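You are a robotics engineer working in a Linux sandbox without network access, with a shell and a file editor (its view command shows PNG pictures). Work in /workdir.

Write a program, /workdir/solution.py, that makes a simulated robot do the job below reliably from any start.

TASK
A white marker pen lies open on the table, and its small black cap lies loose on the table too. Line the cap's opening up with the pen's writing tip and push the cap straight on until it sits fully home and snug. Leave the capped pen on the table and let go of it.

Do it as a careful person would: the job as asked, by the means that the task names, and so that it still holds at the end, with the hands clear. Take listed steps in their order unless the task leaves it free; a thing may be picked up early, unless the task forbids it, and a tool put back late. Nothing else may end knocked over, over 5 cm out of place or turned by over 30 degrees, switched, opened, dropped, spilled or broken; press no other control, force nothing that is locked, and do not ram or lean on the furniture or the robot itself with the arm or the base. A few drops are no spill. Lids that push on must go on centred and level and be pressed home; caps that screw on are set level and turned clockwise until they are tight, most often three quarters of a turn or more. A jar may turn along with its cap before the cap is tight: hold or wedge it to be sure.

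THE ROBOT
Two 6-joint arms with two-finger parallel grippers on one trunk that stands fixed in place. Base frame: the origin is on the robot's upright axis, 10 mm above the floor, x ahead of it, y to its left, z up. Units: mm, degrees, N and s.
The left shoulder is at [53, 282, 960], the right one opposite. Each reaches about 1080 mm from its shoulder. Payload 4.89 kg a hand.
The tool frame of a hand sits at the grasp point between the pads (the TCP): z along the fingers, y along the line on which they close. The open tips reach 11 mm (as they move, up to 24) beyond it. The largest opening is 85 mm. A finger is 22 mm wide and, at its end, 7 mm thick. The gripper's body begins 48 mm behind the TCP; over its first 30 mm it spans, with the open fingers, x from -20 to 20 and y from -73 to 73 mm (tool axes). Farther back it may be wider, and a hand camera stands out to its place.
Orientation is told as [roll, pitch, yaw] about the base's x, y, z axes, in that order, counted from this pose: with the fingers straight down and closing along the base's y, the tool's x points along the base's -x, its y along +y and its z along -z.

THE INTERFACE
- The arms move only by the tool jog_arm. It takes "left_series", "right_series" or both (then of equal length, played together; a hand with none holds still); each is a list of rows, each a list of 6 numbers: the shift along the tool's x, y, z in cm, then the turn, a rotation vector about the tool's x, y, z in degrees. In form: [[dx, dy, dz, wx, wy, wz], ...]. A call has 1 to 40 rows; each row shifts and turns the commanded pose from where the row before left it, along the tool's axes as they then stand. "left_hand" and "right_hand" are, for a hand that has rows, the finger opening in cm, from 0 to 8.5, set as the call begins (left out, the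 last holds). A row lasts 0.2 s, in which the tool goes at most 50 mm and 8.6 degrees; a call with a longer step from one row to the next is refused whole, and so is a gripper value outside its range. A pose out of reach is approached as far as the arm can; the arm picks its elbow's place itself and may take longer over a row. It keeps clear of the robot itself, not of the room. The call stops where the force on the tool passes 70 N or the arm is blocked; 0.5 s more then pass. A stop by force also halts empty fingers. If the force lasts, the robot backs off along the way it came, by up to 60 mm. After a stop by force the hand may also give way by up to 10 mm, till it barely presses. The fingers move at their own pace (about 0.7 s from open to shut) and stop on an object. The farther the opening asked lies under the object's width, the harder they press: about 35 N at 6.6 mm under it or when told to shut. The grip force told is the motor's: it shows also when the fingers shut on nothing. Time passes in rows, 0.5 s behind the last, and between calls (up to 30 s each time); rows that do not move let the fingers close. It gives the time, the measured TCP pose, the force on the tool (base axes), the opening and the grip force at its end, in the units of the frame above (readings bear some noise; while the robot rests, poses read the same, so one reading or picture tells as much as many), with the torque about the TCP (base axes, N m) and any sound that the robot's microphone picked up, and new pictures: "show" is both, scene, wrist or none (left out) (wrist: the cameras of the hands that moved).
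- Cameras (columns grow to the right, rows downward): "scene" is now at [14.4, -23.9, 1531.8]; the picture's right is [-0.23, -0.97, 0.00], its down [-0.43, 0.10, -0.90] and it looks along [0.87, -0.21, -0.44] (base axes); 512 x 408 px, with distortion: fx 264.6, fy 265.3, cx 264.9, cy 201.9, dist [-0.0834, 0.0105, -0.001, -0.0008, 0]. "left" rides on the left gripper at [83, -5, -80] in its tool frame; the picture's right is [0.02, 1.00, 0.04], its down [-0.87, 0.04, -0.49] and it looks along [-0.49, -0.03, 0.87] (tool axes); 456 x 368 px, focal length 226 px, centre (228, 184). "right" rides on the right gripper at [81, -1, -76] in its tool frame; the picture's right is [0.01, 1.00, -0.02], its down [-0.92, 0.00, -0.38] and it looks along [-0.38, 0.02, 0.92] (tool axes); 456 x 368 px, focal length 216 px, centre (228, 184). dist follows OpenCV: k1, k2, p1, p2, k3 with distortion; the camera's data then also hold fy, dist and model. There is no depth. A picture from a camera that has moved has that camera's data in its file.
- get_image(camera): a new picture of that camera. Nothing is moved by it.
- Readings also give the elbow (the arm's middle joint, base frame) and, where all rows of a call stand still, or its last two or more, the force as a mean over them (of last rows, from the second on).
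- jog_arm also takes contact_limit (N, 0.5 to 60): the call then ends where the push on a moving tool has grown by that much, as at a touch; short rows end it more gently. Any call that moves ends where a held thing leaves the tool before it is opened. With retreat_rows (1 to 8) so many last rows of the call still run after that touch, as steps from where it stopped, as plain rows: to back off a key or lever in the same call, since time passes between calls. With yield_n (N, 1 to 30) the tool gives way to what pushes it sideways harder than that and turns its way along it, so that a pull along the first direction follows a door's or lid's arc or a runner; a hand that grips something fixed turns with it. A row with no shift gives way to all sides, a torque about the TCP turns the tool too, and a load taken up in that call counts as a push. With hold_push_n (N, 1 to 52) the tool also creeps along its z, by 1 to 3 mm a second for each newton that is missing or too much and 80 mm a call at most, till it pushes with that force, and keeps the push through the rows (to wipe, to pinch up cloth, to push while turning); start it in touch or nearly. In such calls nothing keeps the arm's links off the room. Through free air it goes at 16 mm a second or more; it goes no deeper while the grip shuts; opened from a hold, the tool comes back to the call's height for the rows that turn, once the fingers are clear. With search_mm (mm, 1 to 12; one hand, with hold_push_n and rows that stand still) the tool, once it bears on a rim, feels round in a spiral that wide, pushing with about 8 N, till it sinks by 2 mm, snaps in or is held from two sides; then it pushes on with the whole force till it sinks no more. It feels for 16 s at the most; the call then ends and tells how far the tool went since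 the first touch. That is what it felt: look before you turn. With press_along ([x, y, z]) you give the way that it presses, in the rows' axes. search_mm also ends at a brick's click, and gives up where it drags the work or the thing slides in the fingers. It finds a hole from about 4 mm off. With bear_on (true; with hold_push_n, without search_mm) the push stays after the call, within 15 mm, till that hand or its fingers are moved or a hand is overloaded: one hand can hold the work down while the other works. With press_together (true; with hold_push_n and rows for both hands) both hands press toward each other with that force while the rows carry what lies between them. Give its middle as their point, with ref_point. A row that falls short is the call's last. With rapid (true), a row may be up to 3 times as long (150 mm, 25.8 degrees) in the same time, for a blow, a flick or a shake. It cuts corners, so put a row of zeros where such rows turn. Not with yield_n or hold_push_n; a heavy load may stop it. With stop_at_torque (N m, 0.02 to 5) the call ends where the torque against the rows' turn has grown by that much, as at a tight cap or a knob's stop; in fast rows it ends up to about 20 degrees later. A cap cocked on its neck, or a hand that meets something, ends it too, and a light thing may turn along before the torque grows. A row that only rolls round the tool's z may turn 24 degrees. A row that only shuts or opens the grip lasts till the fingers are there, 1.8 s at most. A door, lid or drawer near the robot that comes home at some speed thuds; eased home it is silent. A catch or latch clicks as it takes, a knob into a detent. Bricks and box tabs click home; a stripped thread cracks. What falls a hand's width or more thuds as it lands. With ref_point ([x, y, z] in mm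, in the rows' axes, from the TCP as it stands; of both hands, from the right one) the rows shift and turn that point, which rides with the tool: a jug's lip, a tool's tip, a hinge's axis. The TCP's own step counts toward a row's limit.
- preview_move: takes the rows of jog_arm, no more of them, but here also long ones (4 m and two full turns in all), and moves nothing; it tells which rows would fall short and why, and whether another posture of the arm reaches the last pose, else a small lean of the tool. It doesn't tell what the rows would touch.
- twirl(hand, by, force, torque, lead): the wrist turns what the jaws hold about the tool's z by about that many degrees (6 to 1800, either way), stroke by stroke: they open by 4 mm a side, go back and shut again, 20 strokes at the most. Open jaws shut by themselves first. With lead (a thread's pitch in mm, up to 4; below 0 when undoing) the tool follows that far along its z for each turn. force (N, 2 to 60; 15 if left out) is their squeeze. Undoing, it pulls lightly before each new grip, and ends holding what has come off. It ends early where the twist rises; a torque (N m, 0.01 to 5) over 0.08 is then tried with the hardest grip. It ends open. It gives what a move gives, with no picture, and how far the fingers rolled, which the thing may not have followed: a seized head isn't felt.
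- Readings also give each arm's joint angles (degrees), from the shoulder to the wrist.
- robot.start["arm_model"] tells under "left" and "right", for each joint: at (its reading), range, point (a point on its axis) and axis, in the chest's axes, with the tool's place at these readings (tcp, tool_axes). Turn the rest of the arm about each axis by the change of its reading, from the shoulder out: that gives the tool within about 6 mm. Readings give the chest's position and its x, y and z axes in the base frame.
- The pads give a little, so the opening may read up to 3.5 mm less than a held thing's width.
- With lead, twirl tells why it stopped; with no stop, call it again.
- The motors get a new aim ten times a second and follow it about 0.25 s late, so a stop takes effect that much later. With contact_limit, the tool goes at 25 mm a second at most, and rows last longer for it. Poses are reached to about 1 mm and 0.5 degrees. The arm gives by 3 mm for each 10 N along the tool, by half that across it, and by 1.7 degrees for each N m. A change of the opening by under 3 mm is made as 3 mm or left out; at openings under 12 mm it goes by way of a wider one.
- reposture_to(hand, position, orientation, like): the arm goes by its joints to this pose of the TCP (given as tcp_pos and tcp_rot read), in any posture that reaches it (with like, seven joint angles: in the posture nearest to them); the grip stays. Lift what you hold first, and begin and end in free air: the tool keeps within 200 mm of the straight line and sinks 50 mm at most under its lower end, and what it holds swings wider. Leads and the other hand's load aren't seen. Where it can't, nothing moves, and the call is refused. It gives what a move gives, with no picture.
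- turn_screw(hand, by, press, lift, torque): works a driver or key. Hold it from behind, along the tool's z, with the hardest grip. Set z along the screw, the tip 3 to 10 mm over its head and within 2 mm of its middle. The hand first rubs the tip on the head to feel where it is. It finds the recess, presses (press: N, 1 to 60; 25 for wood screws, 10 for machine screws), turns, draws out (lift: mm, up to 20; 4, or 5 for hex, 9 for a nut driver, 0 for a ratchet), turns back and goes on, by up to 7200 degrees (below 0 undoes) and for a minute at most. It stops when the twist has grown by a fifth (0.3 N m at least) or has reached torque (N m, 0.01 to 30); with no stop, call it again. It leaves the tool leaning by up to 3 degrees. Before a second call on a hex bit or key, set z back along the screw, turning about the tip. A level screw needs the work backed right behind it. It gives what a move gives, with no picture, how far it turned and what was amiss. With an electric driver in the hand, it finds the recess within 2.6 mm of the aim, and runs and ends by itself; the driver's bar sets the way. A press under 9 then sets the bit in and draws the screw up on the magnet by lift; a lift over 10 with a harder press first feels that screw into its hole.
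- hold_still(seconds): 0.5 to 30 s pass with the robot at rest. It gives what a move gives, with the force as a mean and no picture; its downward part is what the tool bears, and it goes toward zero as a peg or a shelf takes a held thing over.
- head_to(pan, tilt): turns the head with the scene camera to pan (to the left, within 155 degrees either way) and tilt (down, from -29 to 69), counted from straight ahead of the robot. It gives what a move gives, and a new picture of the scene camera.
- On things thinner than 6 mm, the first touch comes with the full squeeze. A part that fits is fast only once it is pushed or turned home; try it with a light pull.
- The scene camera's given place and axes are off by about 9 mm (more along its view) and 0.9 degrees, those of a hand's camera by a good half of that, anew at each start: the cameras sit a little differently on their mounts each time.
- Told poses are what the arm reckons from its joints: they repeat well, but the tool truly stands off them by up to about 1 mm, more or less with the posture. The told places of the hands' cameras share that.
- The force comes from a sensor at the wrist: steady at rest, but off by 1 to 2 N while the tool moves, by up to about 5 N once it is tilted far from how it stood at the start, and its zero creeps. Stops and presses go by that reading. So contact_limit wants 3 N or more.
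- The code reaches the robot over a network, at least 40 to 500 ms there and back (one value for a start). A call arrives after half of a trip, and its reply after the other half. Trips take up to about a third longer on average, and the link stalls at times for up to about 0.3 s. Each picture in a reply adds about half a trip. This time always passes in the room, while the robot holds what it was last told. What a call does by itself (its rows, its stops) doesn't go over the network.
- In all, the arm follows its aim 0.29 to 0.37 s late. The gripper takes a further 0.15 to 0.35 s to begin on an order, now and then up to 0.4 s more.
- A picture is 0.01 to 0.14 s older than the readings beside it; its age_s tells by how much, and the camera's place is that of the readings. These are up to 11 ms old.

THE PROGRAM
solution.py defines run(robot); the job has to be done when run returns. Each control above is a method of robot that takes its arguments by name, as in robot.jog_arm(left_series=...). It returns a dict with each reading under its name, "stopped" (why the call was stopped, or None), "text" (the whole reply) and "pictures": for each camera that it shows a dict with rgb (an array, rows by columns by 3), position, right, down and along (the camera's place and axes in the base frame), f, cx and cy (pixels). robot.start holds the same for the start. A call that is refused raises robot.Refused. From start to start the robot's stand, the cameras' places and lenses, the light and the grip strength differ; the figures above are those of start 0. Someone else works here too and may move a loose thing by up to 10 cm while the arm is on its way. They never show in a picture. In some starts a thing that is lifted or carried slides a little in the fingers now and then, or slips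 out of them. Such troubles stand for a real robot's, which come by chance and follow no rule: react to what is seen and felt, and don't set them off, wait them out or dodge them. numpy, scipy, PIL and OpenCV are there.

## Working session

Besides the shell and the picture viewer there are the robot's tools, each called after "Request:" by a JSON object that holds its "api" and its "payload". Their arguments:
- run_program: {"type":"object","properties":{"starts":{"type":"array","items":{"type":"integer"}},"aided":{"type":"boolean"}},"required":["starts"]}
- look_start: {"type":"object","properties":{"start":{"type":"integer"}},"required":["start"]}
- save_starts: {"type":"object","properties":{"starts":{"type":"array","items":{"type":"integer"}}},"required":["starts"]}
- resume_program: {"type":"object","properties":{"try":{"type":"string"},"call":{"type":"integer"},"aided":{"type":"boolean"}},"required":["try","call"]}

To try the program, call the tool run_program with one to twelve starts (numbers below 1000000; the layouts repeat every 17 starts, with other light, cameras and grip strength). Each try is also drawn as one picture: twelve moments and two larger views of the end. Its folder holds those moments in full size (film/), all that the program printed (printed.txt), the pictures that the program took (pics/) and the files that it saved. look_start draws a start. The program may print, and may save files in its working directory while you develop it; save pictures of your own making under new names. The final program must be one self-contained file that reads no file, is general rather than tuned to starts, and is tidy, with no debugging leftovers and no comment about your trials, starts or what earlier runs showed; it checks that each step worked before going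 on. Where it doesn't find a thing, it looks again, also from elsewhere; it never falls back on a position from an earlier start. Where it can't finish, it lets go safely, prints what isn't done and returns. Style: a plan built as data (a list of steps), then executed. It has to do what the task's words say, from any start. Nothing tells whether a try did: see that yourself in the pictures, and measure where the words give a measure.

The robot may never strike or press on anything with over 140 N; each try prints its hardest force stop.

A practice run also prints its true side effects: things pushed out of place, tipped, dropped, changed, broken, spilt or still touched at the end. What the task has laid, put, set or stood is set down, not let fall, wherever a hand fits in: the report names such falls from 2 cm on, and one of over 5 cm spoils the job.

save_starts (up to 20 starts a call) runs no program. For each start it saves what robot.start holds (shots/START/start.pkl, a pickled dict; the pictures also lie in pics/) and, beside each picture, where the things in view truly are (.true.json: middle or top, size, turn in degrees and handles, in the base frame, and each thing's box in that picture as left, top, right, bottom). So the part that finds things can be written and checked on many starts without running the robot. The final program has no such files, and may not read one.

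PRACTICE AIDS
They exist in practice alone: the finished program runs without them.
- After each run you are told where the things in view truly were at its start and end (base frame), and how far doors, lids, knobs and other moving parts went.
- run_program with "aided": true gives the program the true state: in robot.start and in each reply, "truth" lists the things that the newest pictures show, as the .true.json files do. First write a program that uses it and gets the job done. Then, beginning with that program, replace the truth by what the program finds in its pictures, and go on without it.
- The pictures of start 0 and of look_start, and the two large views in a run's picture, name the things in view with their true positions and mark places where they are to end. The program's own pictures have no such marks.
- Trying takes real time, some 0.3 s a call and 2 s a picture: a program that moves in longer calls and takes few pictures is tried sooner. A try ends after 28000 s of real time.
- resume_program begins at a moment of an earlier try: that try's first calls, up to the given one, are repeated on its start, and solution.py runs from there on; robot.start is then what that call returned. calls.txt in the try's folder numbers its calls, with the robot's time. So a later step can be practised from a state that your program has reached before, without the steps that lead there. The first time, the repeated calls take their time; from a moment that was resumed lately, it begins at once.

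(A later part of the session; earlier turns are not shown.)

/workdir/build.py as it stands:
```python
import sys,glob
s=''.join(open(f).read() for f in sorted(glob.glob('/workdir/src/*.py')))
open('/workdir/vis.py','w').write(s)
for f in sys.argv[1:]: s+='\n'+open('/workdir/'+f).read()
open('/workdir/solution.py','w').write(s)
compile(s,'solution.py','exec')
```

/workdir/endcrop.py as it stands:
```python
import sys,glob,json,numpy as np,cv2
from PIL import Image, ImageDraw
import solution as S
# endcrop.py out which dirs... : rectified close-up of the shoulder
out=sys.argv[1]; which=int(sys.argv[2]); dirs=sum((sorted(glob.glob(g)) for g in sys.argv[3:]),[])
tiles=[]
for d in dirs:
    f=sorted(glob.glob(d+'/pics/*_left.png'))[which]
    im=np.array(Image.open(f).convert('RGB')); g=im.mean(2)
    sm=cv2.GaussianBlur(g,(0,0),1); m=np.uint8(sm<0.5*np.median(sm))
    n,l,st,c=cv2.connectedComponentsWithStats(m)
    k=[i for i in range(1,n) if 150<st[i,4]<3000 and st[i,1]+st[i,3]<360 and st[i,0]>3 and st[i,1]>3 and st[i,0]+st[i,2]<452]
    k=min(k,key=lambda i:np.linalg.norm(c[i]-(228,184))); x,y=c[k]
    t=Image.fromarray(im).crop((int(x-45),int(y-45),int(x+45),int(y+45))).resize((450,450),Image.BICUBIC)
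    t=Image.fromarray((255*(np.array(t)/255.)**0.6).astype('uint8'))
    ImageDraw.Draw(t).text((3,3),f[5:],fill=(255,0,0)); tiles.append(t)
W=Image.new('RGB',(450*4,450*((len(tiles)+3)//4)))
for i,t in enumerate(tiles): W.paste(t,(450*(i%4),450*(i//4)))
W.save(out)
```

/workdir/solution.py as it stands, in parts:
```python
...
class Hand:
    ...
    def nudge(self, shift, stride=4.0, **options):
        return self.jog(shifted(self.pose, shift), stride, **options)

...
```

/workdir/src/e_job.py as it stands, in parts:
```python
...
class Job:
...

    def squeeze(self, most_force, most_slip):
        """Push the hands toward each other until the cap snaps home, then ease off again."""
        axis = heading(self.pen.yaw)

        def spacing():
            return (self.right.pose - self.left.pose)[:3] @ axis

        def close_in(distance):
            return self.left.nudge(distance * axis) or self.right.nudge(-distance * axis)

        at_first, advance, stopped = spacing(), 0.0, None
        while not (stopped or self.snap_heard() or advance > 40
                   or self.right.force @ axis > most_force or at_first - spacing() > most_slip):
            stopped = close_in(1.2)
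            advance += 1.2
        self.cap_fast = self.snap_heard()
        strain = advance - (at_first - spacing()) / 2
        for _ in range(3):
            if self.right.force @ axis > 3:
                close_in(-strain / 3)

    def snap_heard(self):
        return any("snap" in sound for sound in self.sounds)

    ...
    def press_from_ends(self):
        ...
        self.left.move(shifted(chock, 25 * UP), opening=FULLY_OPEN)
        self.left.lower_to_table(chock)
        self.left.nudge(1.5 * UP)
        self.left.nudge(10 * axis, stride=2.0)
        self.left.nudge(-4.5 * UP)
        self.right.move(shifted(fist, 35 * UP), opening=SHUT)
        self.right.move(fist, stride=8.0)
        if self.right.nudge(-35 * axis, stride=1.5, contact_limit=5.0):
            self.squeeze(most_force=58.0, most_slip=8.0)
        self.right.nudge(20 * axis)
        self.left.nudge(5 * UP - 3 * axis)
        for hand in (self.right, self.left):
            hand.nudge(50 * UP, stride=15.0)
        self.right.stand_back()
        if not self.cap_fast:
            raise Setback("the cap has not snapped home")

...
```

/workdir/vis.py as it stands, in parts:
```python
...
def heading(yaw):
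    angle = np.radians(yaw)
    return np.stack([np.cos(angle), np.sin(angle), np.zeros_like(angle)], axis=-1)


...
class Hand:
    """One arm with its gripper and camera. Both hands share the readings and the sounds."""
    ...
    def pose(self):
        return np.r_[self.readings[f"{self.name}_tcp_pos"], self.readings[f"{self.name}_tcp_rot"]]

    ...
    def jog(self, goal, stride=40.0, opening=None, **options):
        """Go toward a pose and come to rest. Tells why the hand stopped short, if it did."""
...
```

Request:
{"api": "resume_program", "payload": {"try": "015_start2020", "call": 173, "aided": true}}

```text
start 2020: the program ran to its end; ended at 336 s after 13 calls; force stops 0; side effects: marker was pushed out of place; marker is still touched; marker/cap is still touched; picture: runs/020_start2020/film.png
truly, at the start (base frame, mm): marker pen middle [844.0, 45.0, 814.0], turned -95.0 degrees; marker cap middle [758.0, -160.0, 826.0], turned -127.0 degrees
truly, at the end (base frame, mm): marker pen middle [767.0, -40.0, 815.0], turned 173.0 degrees; marker cap middle [766.0, -94.0, 814.0], turned 179.0 degrees
start [ 7.637e+02 -1.289e+02  8.343e+02  2.000e-01 -1.160e+01  8.890e+01] [ -1.3 -60.8  -0.3] [-0.6 57.7  7.7] {'pen': ([768.0, -40.0, 815.0], 172.0, 92), 'cap': ([767.0, -94.0, 814.0], 175.0, 90)} []
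still [ 7.637e+02 -1.289e+02  8.343e+02  2.000e-01 -1.160e+01  8.890e+01] [ -1.  -60.6   0. ] [-0.6 57.7  7.8] {'pen': ([768.0, -40.0, 815.0], 172.0, 92), 'cap': ([767.0, -94.0, 814.0], 175.0, 90)} []
still [ 7.637e+02 -1.289e+02  8.343e+02  2.000e-01 -1.160e+01  8.890e+01] [ -1.  -60.5  -0.1] [-0.9 57.7  7.6] {'pen': ([768.0, -40.0, 815.0], 172.0, 92), 'cap': ([767.0, -94.0, 814.0], 175.0, 90)} []
still [ 7.637e+02 -1.289e+02  8.343e+02  2.000e-01 -1.160e+01  8.890e+01] [ -1.  -60.4   0.1] [-0.7 57.7  7.9] {'pen': ([768.0, -40.0, 815.0], 172.0, 92), 'cap': ([767.0, -94.0, 814.0], 175.0, 90)} []
x1.5 [ 7.651e+02 -1.288e+02  8.344e+02  2.000e-01 -1.160e+01  8.910e+01] [ -1.4 -60.4  -0.2] [-2.1 58.7  7.5] {'pen': ([768.0, -40.0, 815.0], 173.0, 91), 'cap': ([767.0, -94.0, 814.0], 179.0, 90)} ['heard: snap']
x1.5 [ 7.663e+02 -1.284e+02  8.344e+02  3.000e-01 -1.160e+01  8.910e+01] [ -2.9 -60.5   0. ] [-0.9 58.9  8. ] {'pen': ([768.0, -40.0, 815.0], 173.0, 91), 'cap': ([768.0, -94.0, 814.0], 180.0, 91)} []
x-1.5 [ 7.664e+02 -1.285e+02  8.344e+02  1.000e-01 -1.170e+01  8.910e+01] [  0.6 -58.3   0.3] [-1.2 58.6  8. ] {'pen': ([768.0, -40.0, 815.0], 173.0, 91), 'cap': ([768.0, -94.0, 814.0], 180.0, 91)} []
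x-1.5 [ 7.661e+02 -1.286e+02  8.344e+02 -1.000e-01 -1.170e+01  8.900e+01] [  3.3 -57.9   0.1] [-1.4 58.4  8. ] {'pen': ([768.0, -40.0, 815.0], 173.0, 91), 'cap': ([768.0, -94.0, 814.0], 180.0, 91)} []
x-1.5 [ 7.649e+02 -1.286e+02  8.343e+02 -3.000e-01 -1.160e+01  8.890e+01] [  6.8 -59.8   0.4] [-3.  59.3  8.2] {'pen': ([767.0, -40.0, 815.0], 173.0, 91), 'cap': ([767.0, -94.0, 814.0], 179.0, 90)} []
x-1.5 [ 7.638e+02 -1.286e+02  8.343e+02 -3.000e-01 -1.160e+01  8.890e+01] [  7.2 -60.2  -0.1] [-3.5 59.3  8.5] {'pen': ([767.0, -40.0, 815.0], 173.0, 91), 'cap': ([766.0, -94.0, 814.0], 179.0, 90)} []
x1.5 [ 7.637e+02 -1.286e+02  8.343e+02 -2.000e-01 -1.160e+01  8.900e+01] [  4.9 -60.2   0.2] [-3.6 59.2  8.3] {'pen': ([767.0, -40.0, 815.0], 173.0, 91), 'cap': ([766.0, -94.0, 814.0], 179.0, 90)} []
x1.5 [ 7.641e+02 -1.285e+02  8.344e+02  2.000e-01 -1.160e+01  8.910e+01] [ -0.2 -60.6   0. ] [-2.9 59.3  8.3] {'pen': ([767.0, -40.0, 815.0], 173.0, 91), 'cap': ([766.0, -94.0, 814.0], 179.0, 90)} []
```

Request:
{"api": "resume_program", "payload": {"try": "015_start2020", "call": 295, "aided": true}}

```text
start 2020: the program ran to its end; ended at 538 s after 13 calls; force stops 0; side effects: marker was pushed out of place; marker is still touched; marker/cap is still touched; picture: runs/021_start2020/film.png
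truly, at the start (base frame, mm): marker pen middle [844.0, 45.0, 814.0], turned -95.0 degrees; marker cap middle [758.0, -160.0, 826.0], turned -127.0 degrees
truly, at the end (base frame, mm): marker pen middle [765.0, -48.0, 815.0], turned 10.0 degrees; marker cap middle [764.0, -102.0, 814.0], turned 179.0 degrees
start [ 7.617e+02 -1.363e+02  8.338e+02  1.000e-01 -1.160e+01  8.840e+01] [ -2.1 -59.8   0.5] [ 1.4 57.8  6.1] {'pen': ([766.0, -48.0, 815.0], 15.0, 91), 'cap': ([765.0, -102.0, 814.0], 175.0, 90)} []
still [ 7.618e+02 -1.363e+02  8.338e+02  1.000e-01 -1.160e+01  8.840e+01] [ -1.7 -59.6   0.4] [ 1.5 57.8  6.1] {'pen': ([766.0, -48.0, 815.0], 15.0, 91), 'cap': ([765.0, -102.0, 814.0], 175.0, 90)} []
still [ 7.618e+02 -1.363e+02  8.338e+02  1.000e-01 -1.160e+01  8.840e+01] [ -1.7 -59.4   0.5] [ 1.4 57.8  6. ] {'pen': ([766.0, -48.0, 815.0], 15.0, 91), 'cap': ([765.0, -102.0, 814.0], 175.0, 90)} []
still [ 7.618e+02 -1.363e+02  8.338e+02  1.000e-01 -1.160e+01  8.840e+01] [ -2.1 -59.4   0.5] [ 1.1 57.9  6. ] {'pen': ([766.0, -48.0, 815.0], 15.0, 91), 'cap': ([765.0, -102.0, 814.0], 175.0, 90)} []
x1.5 [ 7.632e+02 -1.363e+02  8.340e+02  3.000e-01 -1.160e+01  8.860e+01] [ -3.1 -59.3   0.6] [-0.8 58.4  5.8] {'pen': ([766.0, -48.0, 815.0], 11.0, 91), 'cap': ([765.0, -101.0, 814.0], 179.0, 90)} ['heard: snap']
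x1.5 [ 7.643e+02 -1.362e+02  8.340e+02  3.000e-01 -1.160e+01  8.860e+01] [ -5.  -59.6   1.2] [ 0.7 58.3  5.9] {'pen': ([766.0, -48.0, 815.0], 12.0, 91), 'cap': ([766.0, -101.0, 814.0], 179.0, 90)} []
x-1.5 [ 764.2 -136.2  834.     0.   -11.6   88.5] [ -0.2 -59.4   0.4] [ 0.3 58.3  6.1] {'pen': ([766.0, -48.0, 815.0], 11.0, 91), 'cap': ([766.0, -101.0, 814.0], 179.0, 90)} []
x-1.5 [ 7.639e+02 -1.362e+02  8.340e+02 -2.000e-01 -1.160e+01  8.850e+01] [  2.6 -59.1   0.1] [ 0.1 58.2  6.3] {'pen': ([766.0, -48.0, 815.0], 11.0, 91), 'cap': ([766.0, -101.0, 814.0], 179.0, 90)} []
x-1.5 [ 7.632e+02 -1.364e+02  8.341e+02 -3.000e-01 -1.160e+01  8.840e+01] [  4.1 -59.    0.5] [-1.1 58.2  6.3] {'pen': ([766.0, -48.0, 815.0], 10.0, 91), 'cap': ([765.0, -102.0, 814.0], 179.0, 90)} []
x-1.5 [ 7.618e+02 -1.363e+02  8.340e+02 -4.000e-01 -1.150e+01  8.840e+01] [  5.8 -60.5   0.4] [-2.8 58.9  6.5] {'pen': ([765.0, -48.0, 815.0], 10.0, 91), 'cap': ([764.0, -102.0, 814.0], 178.0, 90)} []
x1.5 [ 7.619e+02 -1.364e+02  8.340e+02 -1.000e-01 -1.160e+01  8.850e+01] [  1.3 -59.2   0.6] [-2.3 58.3  6.4] {'pen': ([765.0, -48.0, 815.0], 10.0, 91), 'cap': ([764.0, -102.0, 814.0], 179.0, 90)} []
x1.5 [ 762.2 -136.4  834.     0.   -11.6   88.5] [ -1.8 -59.5   0.4] [-2.2 58.4  6.2] {'pen': ([765.0, -48.0, 815.0], 10.0, 91), 'cap': ([764.0, -102.0, 814.0], 179.0, 90)} []
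```

```bash
cd /workdir && grep -h "heard \[" runs/0*/printed.txt -H | sed 's/printed.txt:calls//' | awk '{$2="";$3="";$4="";print}' | column -c 200 | head -50; grep -n -A1 "== press the cap home$" runs/016_start202*/out.txt | cut -c1-120
cat > probe_tail.py <<'E'
np.set_printoptions(precision=1,suppress=True,linewidth=200)
def run(robot):
    rd=dict(robot.start); rd['pictures']={c:robot.get_image(camera=c)['pictures'][c] for c in('left','right')}
    snd=[]; L=Hand(robot,'left',rd,snd); R=Hand(robot,'right',rd,snd)
    def rep(t):
        T={x['name'][7:]:(x['centre'],x['yaw'],x['tilt']) for x in rd.get('truth',[])}
        print(t,L.pose,R.pose,R.force,str(T).replace('.0',''),snd)
    rep('start'); a=heading(L.pose[5]); aL,aR=L.pose[3:],R.pose[3:]; s0=(R.pose-L.pose)[:3]@a
    for i in range(16):
        L.jog(np.r_[L.pose[:3]+1.2*a,aL]); R.jog(np.r_[R.pose[:3]-1.2*a,aR]); rep(i)
        if snd or s0-(R.pose-L.pose)[:3]@a>6: break
E
python build.py probe_tail.py
```

```text
runs/016_start2020/out.txt:113:== press the cap home
runs/016_start2020/out.txt-114-91 196.2 jog l [763.9, -4.3, 831.7] [-0.2, -15.0, -90.2] F [-0.3, 2.3, 0.4] g 15.9 31.8  
--
runs/016_start2021/out.txt:113:== press the cap home
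runs/016_start2021/out.txt-114-91 193.1 jog l [776.9, 15.8, 823.6] [0.1, -14.7, -89.7] F [-0.5, 2.6, -1.0] g 15.6 29.8  bash: column: command not found
```

Request:
{"api": "resume_program", "payload": {"try": "016_start2021", "call": 90, "aided": true}}

```text
start 2021: the program ran to its end; ended at 224 s after 26 calls; force stops 0; side effects: marker was pushed out of place; marker is still touched; marker/cap is still touched; picture: runs/022_start2021/film.png
truly, at the start (base frame, mm): marker pen middle [873.0, 47.0, 805.0], turned -95.0 degrees; marker cap middle [802.0, -136.0, 817.0], turned 161.0 degrees
truly, at the end (base frame, mm): marker pen middle [779.0, -18.0, 806.0], turned -174.0 degrees; marker cap middle [779.0, -71.0, 806.0], turned 2.0 degrees
start [776.8  16.5 823.6   0.1 -14.7 -89.7] [777.3 -74.5 824.4  -0.3  21.7 -90.1] [-0.5 -1.1  1.4] {'pen': ([777, -13, 805], -179, 90), 'cap': ([777, -68, 805], 3, 89)} []
0 [777.1  16.3 823.5   0.1 -14.7 -89.7] [777.4 -74.7 824.5  -0.3  21.6 -90.1] [-0.9 -4.5  0.9] {'pen': ([777, -13, 805], -179, 90), 'cap': ([777, -68, 805], 4, 89)} []
1 [777.3  16.1 823.6   0.1 -14.6 -89.8] [777.3 -74.8 824.4  -0.3  21.7 -90.2] [ 0.  -7.3  1.1] {'pen': ([778, -13, 805], -180, 90), 'cap': ([777, -68, 805], 3, 89)} []
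2 [777.4  15.8 823.8   0.1 -14.4 -89.6] [777.8 -74.8 824.3  -0.3  21.6 -90.2] [ -0.9 -10.3   1. ] {'pen': ([778, -13, 805], 179, 90), 'cap': ([778, -68, 805], 4, 89)} []
3 [777.3  15.7 824.2   0.1 -14.4 -89.7] [777.7 -75.1 824.8  -0.3  21.8 -89.9] [  0.  -12.7   1.5] {'pen': ([778, -13, 805], 179, 90), 'cap': ([778, -68, 806], 3, 89)} []
4 [777.6  15.7 823.8   0.  -14.7 -89.6] [778.  -75.2 824.8  -0.3  21.7 -89.9] [ -0.2 -16.4   1.6] {'pen': ([778, -13, 805], -178, 90), 'cap': ([778, -68, 806], 3, 89)} []
5 [777.9  16.  823.8   0.1 -14.5 -89.5] [778.3 -75.  824.4   0.   21.7 -90.2] [ -1.3 -18.4   1.3] {'pen': ([778, -13, 805], -180, 90), 'cap': ([778, -68, 805], 3, 89)} []
6 [778.2  15.8 823.9   0.  -14.6 -89.8] [778.8 -74.9 824.9  -0.6  21.5 -90.2] [ -1.6 -21.9   0.1] {'pen': ([779, -13, 805], -179, 90), 'cap': ([779, -68, 806], 3, 89)} []
7 [777.9  15.3 823.7   0.4 -14.5 -89.8] [778.3 -74.8 824.4   0.   21.7 -89.9] [ -0.1 -24.5   0.5] {'pen': ([779, -14, 805], -180, 90), 'cap': ([778, -68, 805], 2, 89)} []
8 [778.3  15.2 823.8  -0.2 -14.7 -89.5] [778.6 -74.5 824.8  -0.4  21.2 -90.4] [ -0.1 -26.1   1.3] {'pen': ([779, -14, 805], -178, 90), 'cap': ([779, -69, 806], 3, 89)} []
9 [778.3  14.4 823.5   0.2 -14.5 -89.6] [779.1 -73.5 825.1  -0.5  21.8 -90.2] [ -1.5 -26.6   1.7] {'pen': ([779, -14, 805], -178, 90), 'cap': ([779, -69, 806], 3, 89)} []
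10 [778.5  13.4 823.8   0.1 -14.5 -89.8] [779.1 -73.2 825.1   0.   21.8 -89.9] [ -1.1 -29.2   1.3] {'pen': ([779, -15, 805], -178, 90), 'cap': ([779, -70, 806], 3, 89)} []
11 [778.4  10.3 823.7   0.1 -14.8 -89.6] [779.1 -69.9 825.7  -0.5  22.  -89.9] [ -0.4 -24.8   2.2] {'pen': ([779, -18, 806], -174, 89), 'cap': ([779, -71, 806], 2, 89)} ['heard: snap']
```

Request:
{"api": "resume_program", "payload": {"try": "015_start2020", "call": 89, "aided": true}}

```text
start 2020: the program ran to its end; ended at 228 s after 28 calls; force stops 0; side effects: marker was pushed out of place; marker is still touched; marker/cap is still touched; picture: runs/023_start2020/film.png
truly, at the start (base frame, mm): marker pen middle [844.0, 45.0, 814.0], turned -95.0 degrees; marker cap middle [758.0, -160.0, 826.0], turned -127.0 degrees
truly, at the end (base frame, mm): marker pen middle [764.0, -39.0, 815.0], turned -178.0 degrees; marker cap middle [764.0, -93.0, 815.0], turned 178.0 degrees
start [763.1  -3.8 831.8  -0.2 -15.  -90.2] [763.2 -93.  833.2   0.1  21.8 -90.3] [0.2 0.  0.5] {'pen': ([763, -32, 814], 180, 90), 'cap': ([763, -87, 814], 179, 90)} []
0 [763.1  -3.6 831.9  -0.2 -14.9 -90.2] [763.3 -92.7 833.4   0.1  21.6 -90.3] [-0.1 -3.7  0.4] {'pen': ([763, -32, 814], 179, 90), 'cap': ([763, -87, 814], 179, 90)} []
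1 [763.5  -3.4 832.   -0.2 -14.8 -90.2] [763.2 -92.5 833.5   0.1  21.7 -90.4] [-0.1 -6.2  0.4] {'pen': ([764, -32, 814], 178, 90), 'cap': ([763, -87, 814], 179, 90)} []
2 [763.2  -3.6 832.   -0.2 -14.6 -90.2] [763.1 -92.7 833.3   0.1  21.8 -90.5] [  0.1 -10.5   0.3] {'pen': ([763, -32, 814], 177, 90), 'cap': ([763, -87, 814], 179, 90)} []
3 [764.1  -3.7 832.1  -0.2 -15.  -90.2] [763.8 -92.9 833.9   0.1  21.7 -90.2] [ -0.3 -12.9   0.7] {'pen': ([764, -32, 814], 180, 90), 'cap': ([764, -87, 815], 179, 90)} []
4 [764.1  -4.  832.   -0.2 -14.9 -90.1] [763.7 -92.8 833.7   0.1  21.5 -90.3] [  0.5 -15.9   0. ] {'pen': ([764, -32, 814], 179, 90), 'cap': ([764, -87, 815], 179, 90)} []
5 [764.4  -4.  832.   -0.2 -14.7 -90.1] [764.  -92.9 833.4   0.1  21.9 -90.2] [  0.4 -18.5   0.5] {'pen': ([764, -32, 814], 178, 90), 'cap': ([764, -87, 814], 180, 90)} []
6 [764.7  -4.2 831.7  -0.3 -15.  -90.1] [764.3 -93.3 833.6   0.1  21.6 -90.4] [ -0.1 -22.6   0.4] {'pen': ([765, -33, 814], -180, 90), 'cap': ([764, -87, 814], 179, 90)} []
7 [764.3  -4.7 831.6  -0.2 -15.  -90. ] [764.1 -91.7 833.6   0.1  21.6 -90.4] [ -0.7 -22.9   0.8] {'pen': ([765, -33, 814], 180, 90), 'cap': ([764, -88, 814], 179, 90)} []
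8 [764.4  -4.9 831.9  -0.2 -14.9 -90.3] [764.1 -91.9 833.9   0.   21.6 -90.2] [ -0.2 -25.3  -0.9] {'pen': ([764, -33, 814], 179, 90), 'cap': ([764, -88, 815], 179, 90)} []
9 [764.4  -5.9 832.2  -0.2 -14.7 -90.2] [764.3 -91.4 833.5   0.4  22.2 -90.3] [ -0.5 -26.1  -0.4] {'pen': ([765, -34, 814], 178, 90), 'cap': ([764, -89, 814], 180, 90)} []
10 [764.6  -6.2 831.8  -0.3 -14.9 -90.4] [764.  -90.3 833.6   0.   21.8 -90.4] [  0.6 -28.    0.2] {'pen': ([764, -35, 814], 179, 90), 'cap': ([764, -89, 814], 179, 89)} []
11 [764.7  -6.8 831.8  -0.3 -14.8 -90.1] [764.5 -90.7 833.9  -0.1  21.6 -90.3] [  0.1 -30.7   0.1] {'pen': ([765, -35, 814], -179, 90), 'cap': ([764, -90, 815], 179, 89)} []
12 [764.  -11.2 831.9   0.1 -15.6 -90.4] [763.9 -85.4 834.4   0.2  21.5 -90.1] [  0.5 -23.2   1.5] {'pen': ([764, -39, 815], -178, 90), 'cap': ([764, -93, 815], 178, 89)} []
```

```bash
cd /workdir && python - <<'E'
p='src/e_job.py'; s=open(p).read()
def sub(a,b):
    global s
    assert s.count(a)==1,(a,s.count(a)); s=s.replace(a,b)
if 'def rock_cap' not in s:
    sub("def squeeze(self, most_force, most_slip):","def squeeze(self, most_force, most_slip, rock=False):")
    sub("""            advance += 1.2
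        self.cap_fast = self.snap_heard()
""","""            advance += 1.2
        if rock and not stopped:
            self.rock_cap()
        self.cap_fast = self.snap_heard()
""")
    sub("""    def snap_heard(self):
""","""    def rock_cap(self):
        \"\"\"A cap that has cocked under the push snaps in as it is rocked straight.\"\"\"
        aside = heading(self.pen.yaw + 90)
        for way in np.repeat([1.5, -1.5, 1.5], [3, 6, 3]):
            if self.snap_heard() or self.right.nudge(way * aside):
                break

    def snap_heard(self):
""")
    sub("self.squeeze(most_force=58.0, most_slip=8.0)","self.squeeze(most_force=58.0, most_slip=8.0, rock=True)")
    open(p,'w').write(s)
E
python build.py && diff final_v2.py solution.py; cp solution.py final_v3.py
grep -H "heard \[" runs/0*/printed.txt | sed 's/printed.txt:calls//; s/runs.//' | awk '{$2="";$3="";$4="";$5="";printf "%s | ",$0}'; ls *_tail.py; 
cat > probe_tail.py <<'E'
np.set_printoptions(precision=1,suppress=True,linewidth=200)
def run(robot):
    rd=dict(robot.start); rd['pictures']={c:robot.get_image(camera=c)['pictures'][c] for c in('left','right')}
    snd=[]; L=Hand(robot,'left',rd,snd); R=Hand(robot,'right',rd,snd)
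    def rep(t):
        T={x['name'][7:]:(x['centre'],x['yaw'],x['tilt']) for x in rd.get('truth',[])}
        print(t,R.pose,R.force,str(T).replace('.0',''),snd); snd.clear()
    rep('start')
    for d in np.repeat([-1.5,1.5,-1.5],[3,6,3]):
        s=R.nudge(d*np.array([1.,0,0])); rep(f'x{d} {s}')
E
python build.py probe_tail.py
```

```text
765c765
<     def squeeze(self, most_force, most_slip):
---
>     def squeeze(self, most_force, most_slip, rock=False):
779a780,781
>         if rock and not stopped:
>             self.rock_cap()
785a788,794
>     def rock_cap(self):
>         """A cap that has cocked under the push snaps in as it is rocked straight."""
>         aside = heading(self.pen.yaw + 90)
>         for way in np.repeat([1.5, -1.5, 1.5], [3, 6, 3]):
>             if self.snap_heard() or self.right.nudge(way * aside):
>                 break
> 
831c840
<             self.squeeze(most_force=58.0, most_slip=8.0)
---
>             self.squeeze(most_force=58.0, most_slip=8.0, rock=True)
010_start0/     [('press_home', 23)] | 010_start4/     [] | 010_start6/     [('press_home', 36)] | 011_start1/     [('press_home', 20)] | 011_start10/     [('press_home', 25)] | 011_start11/     [('press_home', 21)] | 011_start14/     [('press_home', 22)] | 011_start15/     [('press_from_ends', 45)] | 011_start2/     [('press_home', 37)] | 011_start3/     [('press_home', 25)] | 011_start4/     [] | 011_start5/     [('press_home', 21)] | 011_start7/     [('press_home', 18)] | 011_start8/     [('press_home', 10)] | 011_start9/     [] | 012_start12/     [('press_from_ends', 10)] | 012_start13/     [('press_from_ends', 38)] | 012_start15/     [('press_from_ends', 45)] | 012_start16/     [('slide_on', 2)] | 012_start17/     [('press_from_ends', 16)] | 012_start18/     [('press_from_ends',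 41)] | 012_start19/     [('press_from_ends', 17)] | 012_start20/     [('press_from_ends', 11)] | 012_start21/     [] | 012_start22/     [('press_from_ends', 22)] | 012_start4/     [('press_from_ends', 45)] | 012_start9/     [('press_from_ends', 27)] | 013_start100/     [('press_home', 34)] | 013_start101/     [('press_home', 30)] | 013_start102/     [('press_home', 20)] | 013_start103/     [('press_from_ends', 41)] | 013_start104/     [('press_home', 9)] | 013_start105/     [('press_home', 21)] | 013_start106/     [('press_home', 20)] | 013_start107/     [('press_home', 14)] | 013_start108/     [('press_home', 31)] | 013_start109/     [('press_home', 28)] | 013_start110/     [('press_home', 20)] | 013_start111/     [('press_home', 19)] | 016_start2020/     [('press_from_ends', 45)] | 016_start2021/     [('press_home', 25)] | dev_tail.py
probe_tail.py
```

Request:
{"api": "resume_program", "payload": {"try": "015_start2020", "call": 173, "aided": true}}

```text
start 2020: the program ran to its end; ended at 337 s after 14 calls; force stops 0; side effects: marker was pushed out of place; marker is still touched; marker/cap is still touched; picture: runs/024_start2020/film.png
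truly, at the start (base frame, mm): marker pen middle [844.0, 45.0, 814.0], turned -95.0 degrees; marker cap middle [758.0, -160.0, 826.0], turned -127.0 degrees
truly, at the end (base frame, mm): marker pen middle [768.0, -40.0, 815.0], turned 173.0 degrees; marker cap middle [767.0, -94.0, 814.0], turned 179.0 degrees
start [ 763.7 -128.9  834.3    0.2  -11.6   88.9] [ -1.3 -60.8  -0.3] {'pen': ([768, -40, 815], 172, 92), 'cap': ([767, -94, 814], 175, 90)} []
x-1.5 None [ 763.3 -128.9  834.3    0.1  -11.6   88.9] [  0.9 -60.6   0.2] {'pen': ([768, -40, 815], 172, 92), 'cap': ([766, -94, 814], 174, 90)} []
x-1.5 None [ 762.5 -128.9  834.3   -0.1  -11.6   88.8] [  3.4 -60.1  -0.1] {'pen': ([768, -40, 815], 172, 92), 'cap': ([766, -94, 814], 174, 90)} []
x-1.5 None [ 761.5 -128.8  834.4   -0.2  -11.6   88.8] [  5.2 -60.2   0.2] {'pen': ([768, -40, 815], 172, 92), 'cap': ([765, -94, 814], 173, 90)} []
x1.5 None [ 761.8 -128.8  834.5    0.   -11.6   88.8] [  2.2 -60.7   0. ] {'pen': ([768, -40, 815], 172, 92), 'cap': ([765, -94, 814], 173, 90)} []
x1.5 None [ 762.5 -128.8  834.4    0.2  -11.6   88.9] [  0.  -60.9   0.5] {'pen': ([767, -40, 815], 172, 92), 'cap': ([766, -94, 814], 174, 90)} []
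x1.5 None [ 764.1 -128.5  834.8    0.2  -11.6   89. ] [ -0.4 -60.6   0.4] {'pen': ([767, -40, 815], 173, 91), 'cap': ([766, -94, 814], 179, 90)} ['heard: snap']
x1.5 None [ 764.9 -128.2  834.5    0.3  -11.6   89.1] [ -3.2 -60.6   0.4] {'pen': ([768, -40, 815], 173, 91), 'cap': ([767, -94, 814], 179, 90)} []
x1.5 None [ 766.  -128.5  834.2    0.3  -11.7   89.2] [ -5.1 -58.9   0.3] {'pen': ([768, -40, 815], 173, 91), 'cap': ([768, -94, 814], 180, 91)} []
x1.5 None [ 767.  -128.4  834.6    0.4  -11.7   89.2] [ -6.7 -58.9  -0.1] {'pen': ([769, -40, 815], 173, 91), 'cap': ([768, -94, 814], 180, 91)} []
x-1.5 None [ 767.1 -128.4  834.6    0.3  -11.7   89.1] [ -3.  -58.4   0.2] {'pen': ([769, -40, 815], 173, 91), 'cap': ([769, -94, 814], 180, 91)} []
x-1.5 None [ 766.6 -128.5  834.6    0.   -11.7   89. ] [  2.1 -58.    0.2] {'pen': ([769, -40, 815], 173, 91), 'cap': ([768, -94, 814], 180, 91)} []
x-1.5 None [ 765.4 -128.9  834.2   -0.1  -11.7   89. ] [  3.5 -58.3   0.3] {'pen': ([768, -40, 815], 173, 91), 'cap': ([767, -94, 814], 179, 91)} []
```

```bash
cd /workdir && python build.py && cmp solution.py final_v3.py && echo restored
```

```text
restored
```

Request:
{"api": "run_program", "payload": {"starts": [3101,3102,3103,3104,3105,3106,3107,3108,3109,3110,3111,3112]}}

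```text
start 3101: the program ran to its end; ended at 300 s after 137 calls; force stops 0; side effects: none; picture: runs/025_start3101/film.png
truly, at the start (base frame, mm): marker pen middle [880.0, 109.0, 802.0], turned -88.0 degrees; marker cap middle [823.0, -88.0, 814.0], turned 153.0 degrees
truly, at the end (base frame, mm): marker pen middle [878.0, 109.0, 802.0], turned -88.0 degrees
Done: the cap is home and the pen lies on the table.

start 3102: the program ran to its end; ended at 322 s after 138 calls; force stops 0; side effects: none; picture: runs/025_start3102/film.png
truly, at the start (base frame, mm): marker pen middle [899.0, 40.0, 806.0], turned -91.0 degrees; marker cap middle [837.0, -174.0, 818.0], turned 174.0 degrees
truly, at the end (base frame, mm): marker pen middle [899.0, 40.0, 806.0], turned -91.0 degrees
Done: the cap is home and the pen lies on the table.

start 3103: the program ran to its end; ended at 294 s after 139 calls; force stops 0; side effects: none; picture: runs/025_start3103/film.png
truly, at the start (base frame, mm): marker pen middle [845.0, 38.0, 816.0], turned -95.0 degrees; marker cap middle [772.0, -151.0, 828.0], turned 168.0 degrees
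truly, at the end (base frame, mm): marker pen middle [846.0, 39.0, 816.0], turned -95.0 degrees; marker cap middle [899.0, 34.0, 816.0], turned -95.0 degrees
Done: the cap is home and the pen lies on the table.

start 3104: the program ran to its end; ended at 270 s after 135 calls; force stops 0; side effects: none; picture: runs/025_start3104/film.png
truly, at the start (base frame, mm): marker pen middle [881.0, 17.0, 814.0], turned -97.0 degrees; marker cap middle [798.0, -160.0, 826.0], turned 117.0 degrees
truly, at the end (base frame, mm): marker pen middle [881.0, 17.0, 814.0], turned -96.0 degrees
Done: the cap is home and the pen lies on the table.

start 3105: the program ran to its end; ended at 270 s after 131 calls; force stops 0; side effects: none; picture: runs/025_start3105/film.png
truly, at the start (base frame, mm): marker pen middle [886.0, 75.0, 816.0], turned -93.0 degrees; marker cap middle [822.0, -125.0, 828.0], turned -155.0 degrees
truly, at the end (base frame, mm): marker pen middle [885.0, 75.0, 816.0], turned -93.0 degrees; marker cap middle [939.0, 72.0, 816.0], turned -93.0 degrees
Done: the cap is home and the pen lies on the table.

start 3106: the program ran to its end; ended at 324 s after 136 calls; force stops 0; side effects: none; picture: runs/025_start3106/film.png
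truly, at the start (base frame, mm): marker pen middle [880.0, 112.0, 799.0], turned -88.0 degrees; marker cap middle [829.0, -84.0, 811.0], turned 176.0 degrees
truly, at the end (base frame, mm): marker pen middle [881.0, 111.0, 799.0], turned -88.0 degrees
Done: the cap is home and the pen lies on the table.

start 3107: the program ran to its end; ended at 282 s after 140 calls; force stops 0; side effects: none; picture: runs/025_start3107/film.png
truly, at the start (base frame, mm): marker pen middle [893.0, 49.0, 803.0], turned -91.0 degrees; marker cap middle [821.0, -147.0, 815.0], turned -132.0 degrees
truly, at the end (base frame, mm): marker pen middle [894.0, 49.0, 803.0], turned -91.0 degrees
Done: the cap is home and the pen lies on the table.

start 3108: the program ran to its end; ended at 286 s after 144 calls; force stops 0; side effects: none; picture: runs/025_start3108/film.png
truly, at the start (base frame, mm): marker pen middle [844.0, 45.0, 814.0], turned -95.0 degrees; marker cap middle [758.0, -160.0, 826.0], turned -127.0 degrees
truly, at the end (base frame, mm): marker pen middle [845.0, 46.0, 814.0], turned -95.0 degrees; marker cap middle [899.0, 41.0, 814.0], turned -95.0 degrees
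Done: the cap is home and the pen lies on the table.

start 3109: the program ran to its end; ended at 330 s after 146 calls; force stops 0; side effects: none; picture: runs/025_start3109/film.png
truly, at the start (base frame, mm): marker pen middle [873.0, 47.0, 805.0], turned -95.0 degrees; marker cap middle [802.0, -137.0, 817.0], turned 161.0 degrees
truly, at the end (base frame, mm): marker pen middle [874.0, 47.0, 805.0], turned -95.0 degrees
Done: the cap is home and the pen lies on the table.

start 3110: the program ran to its end; ended at 283 s after 137 calls; force stops 0; side effects: none; picture: runs/025_start3110/film.png
truly, at the start (base frame, mm): marker pen middle [879.0, 77.0, 816.0], turned -92.0 degrees; marker cap middle [801.0, -129.0, 828.0], turned 127.0 degrees
truly, at the end (base frame, mm): marker pen middle [880.0, 78.0, 816.0], turned -92.0 degrees; marker cap middle [934.0, 76.0, 816.0], turned 88.0 degrees
Done: the cap is home and the pen lies on the table.

start 3111: the program ran to its end; ended at 308 s after 137 calls; force stops 0; side effects: none; picture: runs/025_start3111/film.png
truly, at the start (base frame, mm): marker pen middle [894.0, 56.0, 798.0], turned -95.0 degrees; marker cap middle [812.0, -148.0, 810.0], turned -159.0 degrees
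truly, at the end (base frame, mm): marker pen middle [895.0, 57.0, 798.0], turned 85.0 degrees
Done: the cap is home and the pen lies on the table.

start 3112: the program ran to its end; ended at 311 s after 140 calls; force stops 0; side effects: none; picture: runs/025_start3112/film.png
truly, at the start (base frame, mm): marker pen middle [856.0, 30.0, 814.0], turned -92.0 degrees; marker cap middle [782.0, -156.0, 826.0], turned -134.0 degrees
truly, at the end (base frame, mm): marker pen middle [855.0, 30.0, 814.0], turned -92.0 degrees
Done: the cap is home and the pen lies on the table.
```

Request:
{"api": "run_program", "payload": {"starts": [3113,3114,3115,3116,3117,3118,3119,3120,3121,3122,3123,3124]}}

```text
start 3113: the program ran to its end; ended at 304 s after 140 calls; force stops 0; side effects: none; picture: runs/026_start3113/film.png
truly, at the start (base frame, mm): marker pen middle [894.0, 7.0, 809.0], turned -94.0 degrees; marker cap middle [806.0, -191.0, 821.0], turned 127.0 degrees
truly, at the end (base frame, mm): marker pen middle [894.0, 5.0, 809.0], turned 87.0 degrees
Done: the cap is home and the pen lies on the table.

start 3114: the program ran to its end; ended at 332 s after 138 calls; force stops 0; side effects: none; picture: runs/026_start3114/film.png
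truly, at the start (base frame, mm): marker pen middle [862.0, 222.0, 804.0], turned -85.0 degrees; marker cap middle [823.0, 13.0, 816.0], turned 126.0 degrees
truly, at the end (base frame, mm): marker pen middle [861.0, 222.0, 804.0], turned -84.0 degrees; marker cap middle [915.0, 228.0, 804.0], turned 96.0 degrees
Done: the cap is home and the pen lies on the table.

start 3115: the program ran to its end; ended at 269 s after 140 calls; force stops 0; side effects: none; picture: runs/026_start3115/film.png
truly, at the start (base frame, mm): marker pen middle [862.0, -24.0, 808.0], turned -97.0 degrees; marker cap middle [787.0, -206.0, 820.0], turned -159.0 degrees
truly, at the end (base frame, mm): marker pen middle [863.0, -23.0, 808.0], turned -96.0 degrees; marker cap middle [916.0, -29.0, 808.0], turned -96.0 degrees
Done: the cap is home and the pen lies on the table.

start 3116: the program ran to its end; ended at 329 s after 143 calls; force stops 0; side effects: none; picture: runs/026_start3116/film.png
truly, at the start (base frame, mm): marker pen middle [840.0, 183.0, 807.0], turned -87.0 degrees; marker cap middle [802.0, -13.0, 819.0], turned -146.0 degrees
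truly, at the end (base frame, mm): marker pen middle [841.0, 184.0, 807.0], turned -87.0 degrees; marker cap middle [894.0, 187.0, 807.0], turned -87.0 degrees
Done: the cap is home and the pen lies on the table.

start 3117: the program ran to its end; ended at 287 s after 139 calls; force stops 0; side effects: none; picture: runs/026_start3117/film.png
truly, at the start (base frame, mm): marker pen middle [862.0, 108.0, 800.0], turned -93.0 degrees; marker cap middle [779.0, -84.0, 812.0], turned 159.0 degrees
truly, at the end (base frame, mm): marker pen middle [862.0, 108.0, 800.0], turned -93.0 degrees; marker cap middle [916.0, 106.0, 800.0], turned 87.0 degrees
Done: the cap is home and the pen lies on the table.

start 3118: the program ran to its end; ended at 373 s after 198 calls; force stops 0; side effects: none; picture: runs/026_start3118/film.png
truly, at the start (base frame, mm): marker pen middle [880.0, 109.0, 802.0], turned -88.0 degrees; marker cap middle [823.0, -88.0, 814.0], turned 153.0 degrees
truly, at the end (base frame, mm): marker pen middle [879.0, 108.0, 802.0], turned -88.0 degrees; marker cap middle [932.0, 110.0, 802.0], turned 92.0 degrees
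Done: the cap is home and the pen lies on the table.

start 3119: the program ran to its end; ended at 296 s after 138 calls; force stops 0; side effects: none; picture: runs/026_start3119/film.png
truly, at the start (base frame, mm): marker pen middle [899.0, 40.0, 806.0], turned -91.0 degrees; marker cap middle [837.0, -174.0, 818.0], turned 174.0 degrees
truly, at the end (base frame, mm): marker pen middle [899.0, 42.0, 806.0], turned -91.0 degrees
Done: the cap is home and the pen lies on the table.

start 3120: the program ran to its end; ended at 372 s after 196 calls; force stops 0; side effects: none; picture: runs/026_start3120/film.png
truly, at the start (base frame, mm): marker pen middle [845.0, 38.0, 816.0], turned -95.0 degrees; marker cap middle [772.0, -151.0, 828.0], turned 168.0 degrees
truly, at the end (base frame, mm): marker pen middle [845.0, 38.0, 816.0], turned -94.0 degrees; marker cap middle [899.0, 34.0, 816.0], turned 86.0 degrees
Done: the cap is home and the pen lies on the table.

start 3121: the program ran to its end; ended at 321 s after 142 calls; force stops 0; side effects: none; picture: runs/026_start3121/film.png
truly, at the start (base frame, mm): marker pen middle [881.0, 17.0, 814.0], turned -97.0 degrees; marker cap middle [798.0, -160.0, 826.0], turned 117.0 degrees
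truly, at the end (base frame, mm): marker pen middle [880.0, 17.0, 814.0], turned -96.0 degrees
Done: the cap is home and the pen lies on the table.

start 3122: the program ran to its end; ended at 303 s after 155 calls; force stops 0; side effects: none; picture: runs/026_start3122/film.png
truly, at the start (base frame, mm): marker pen middle [886.0, 75.0, 816.0], turned -93.0 degrees; marker cap middle [822.0, -125.0, 828.0], turned -155.0 degrees
truly, at the end (base frame, mm): marker pen middle [886.0, 75.0, 816.0], turned -93.0 degrees; marker cap middle [940.0, 73.0, 816.0], turned -92.0 degrees
Done: the cap is home and the pen lies on the table.

start 3123: the program ran to its end; ended at 281 s after 142 calls; force stops 0; side effects: none; picture: runs/026_start3123/film.png
truly, at the start (base frame, mm): marker pen middle [880.0, 112.0, 799.0], turned -88.0 degrees; marker cap middle [829.0, -84.0, 811.0], turned 176.0 degrees
truly, at the end (base frame, mm): marker pen middle [882.0, 112.0, 799.0], turned -88.0 degrees
Done: the cap is home and the pen lies on the table.

start 3124: the program ran to its end; ended at 269 s after 135 calls; force stops 0; side effects: none; picture: runs/026_start3124/film.png
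truly, at the start (base frame, mm): marker pen middle [893.0, 49.0, 803.0], turned -91.0 degrees; marker cap middle [821.0, -147.0, 815.0], turned -132.0 degrees
truly, at the end (base frame, mm): marker pen middle [893.0, 50.0, 803.0], turned -90.0 degrees; marker cap middle [947.0, 50.0, 803.0], turned -91.0 degrees
Done: the cap is home and the pen lies on the table.
```

```bash
cd /workdir && cmp solution.py runs/026_start3124/solution.py && cmp solution.py runs/025_start3101/solution.py && echo same; grep -n "open(\|pickle\|truth\|imwrite" solution.py; sed -i 's/450,450/300,300/; s/450\*4,450\*((len(tiles)+3)\/\/4)/300*6,300*((len(tiles)+5)\/\/6)/; s/450\*(i%4),450\*(i\/\/4)/300*(i%6),300*(i\/\/6)/' endcrop.py && python endcrop.py /tmp/e2.png -1 'runs/025*' 'runs/026*' && cat runs/02[56]*/printed.txt | sort | uniq -c
```

```text
same
     24 Done: the cap is home and the pen lies on the table.
```

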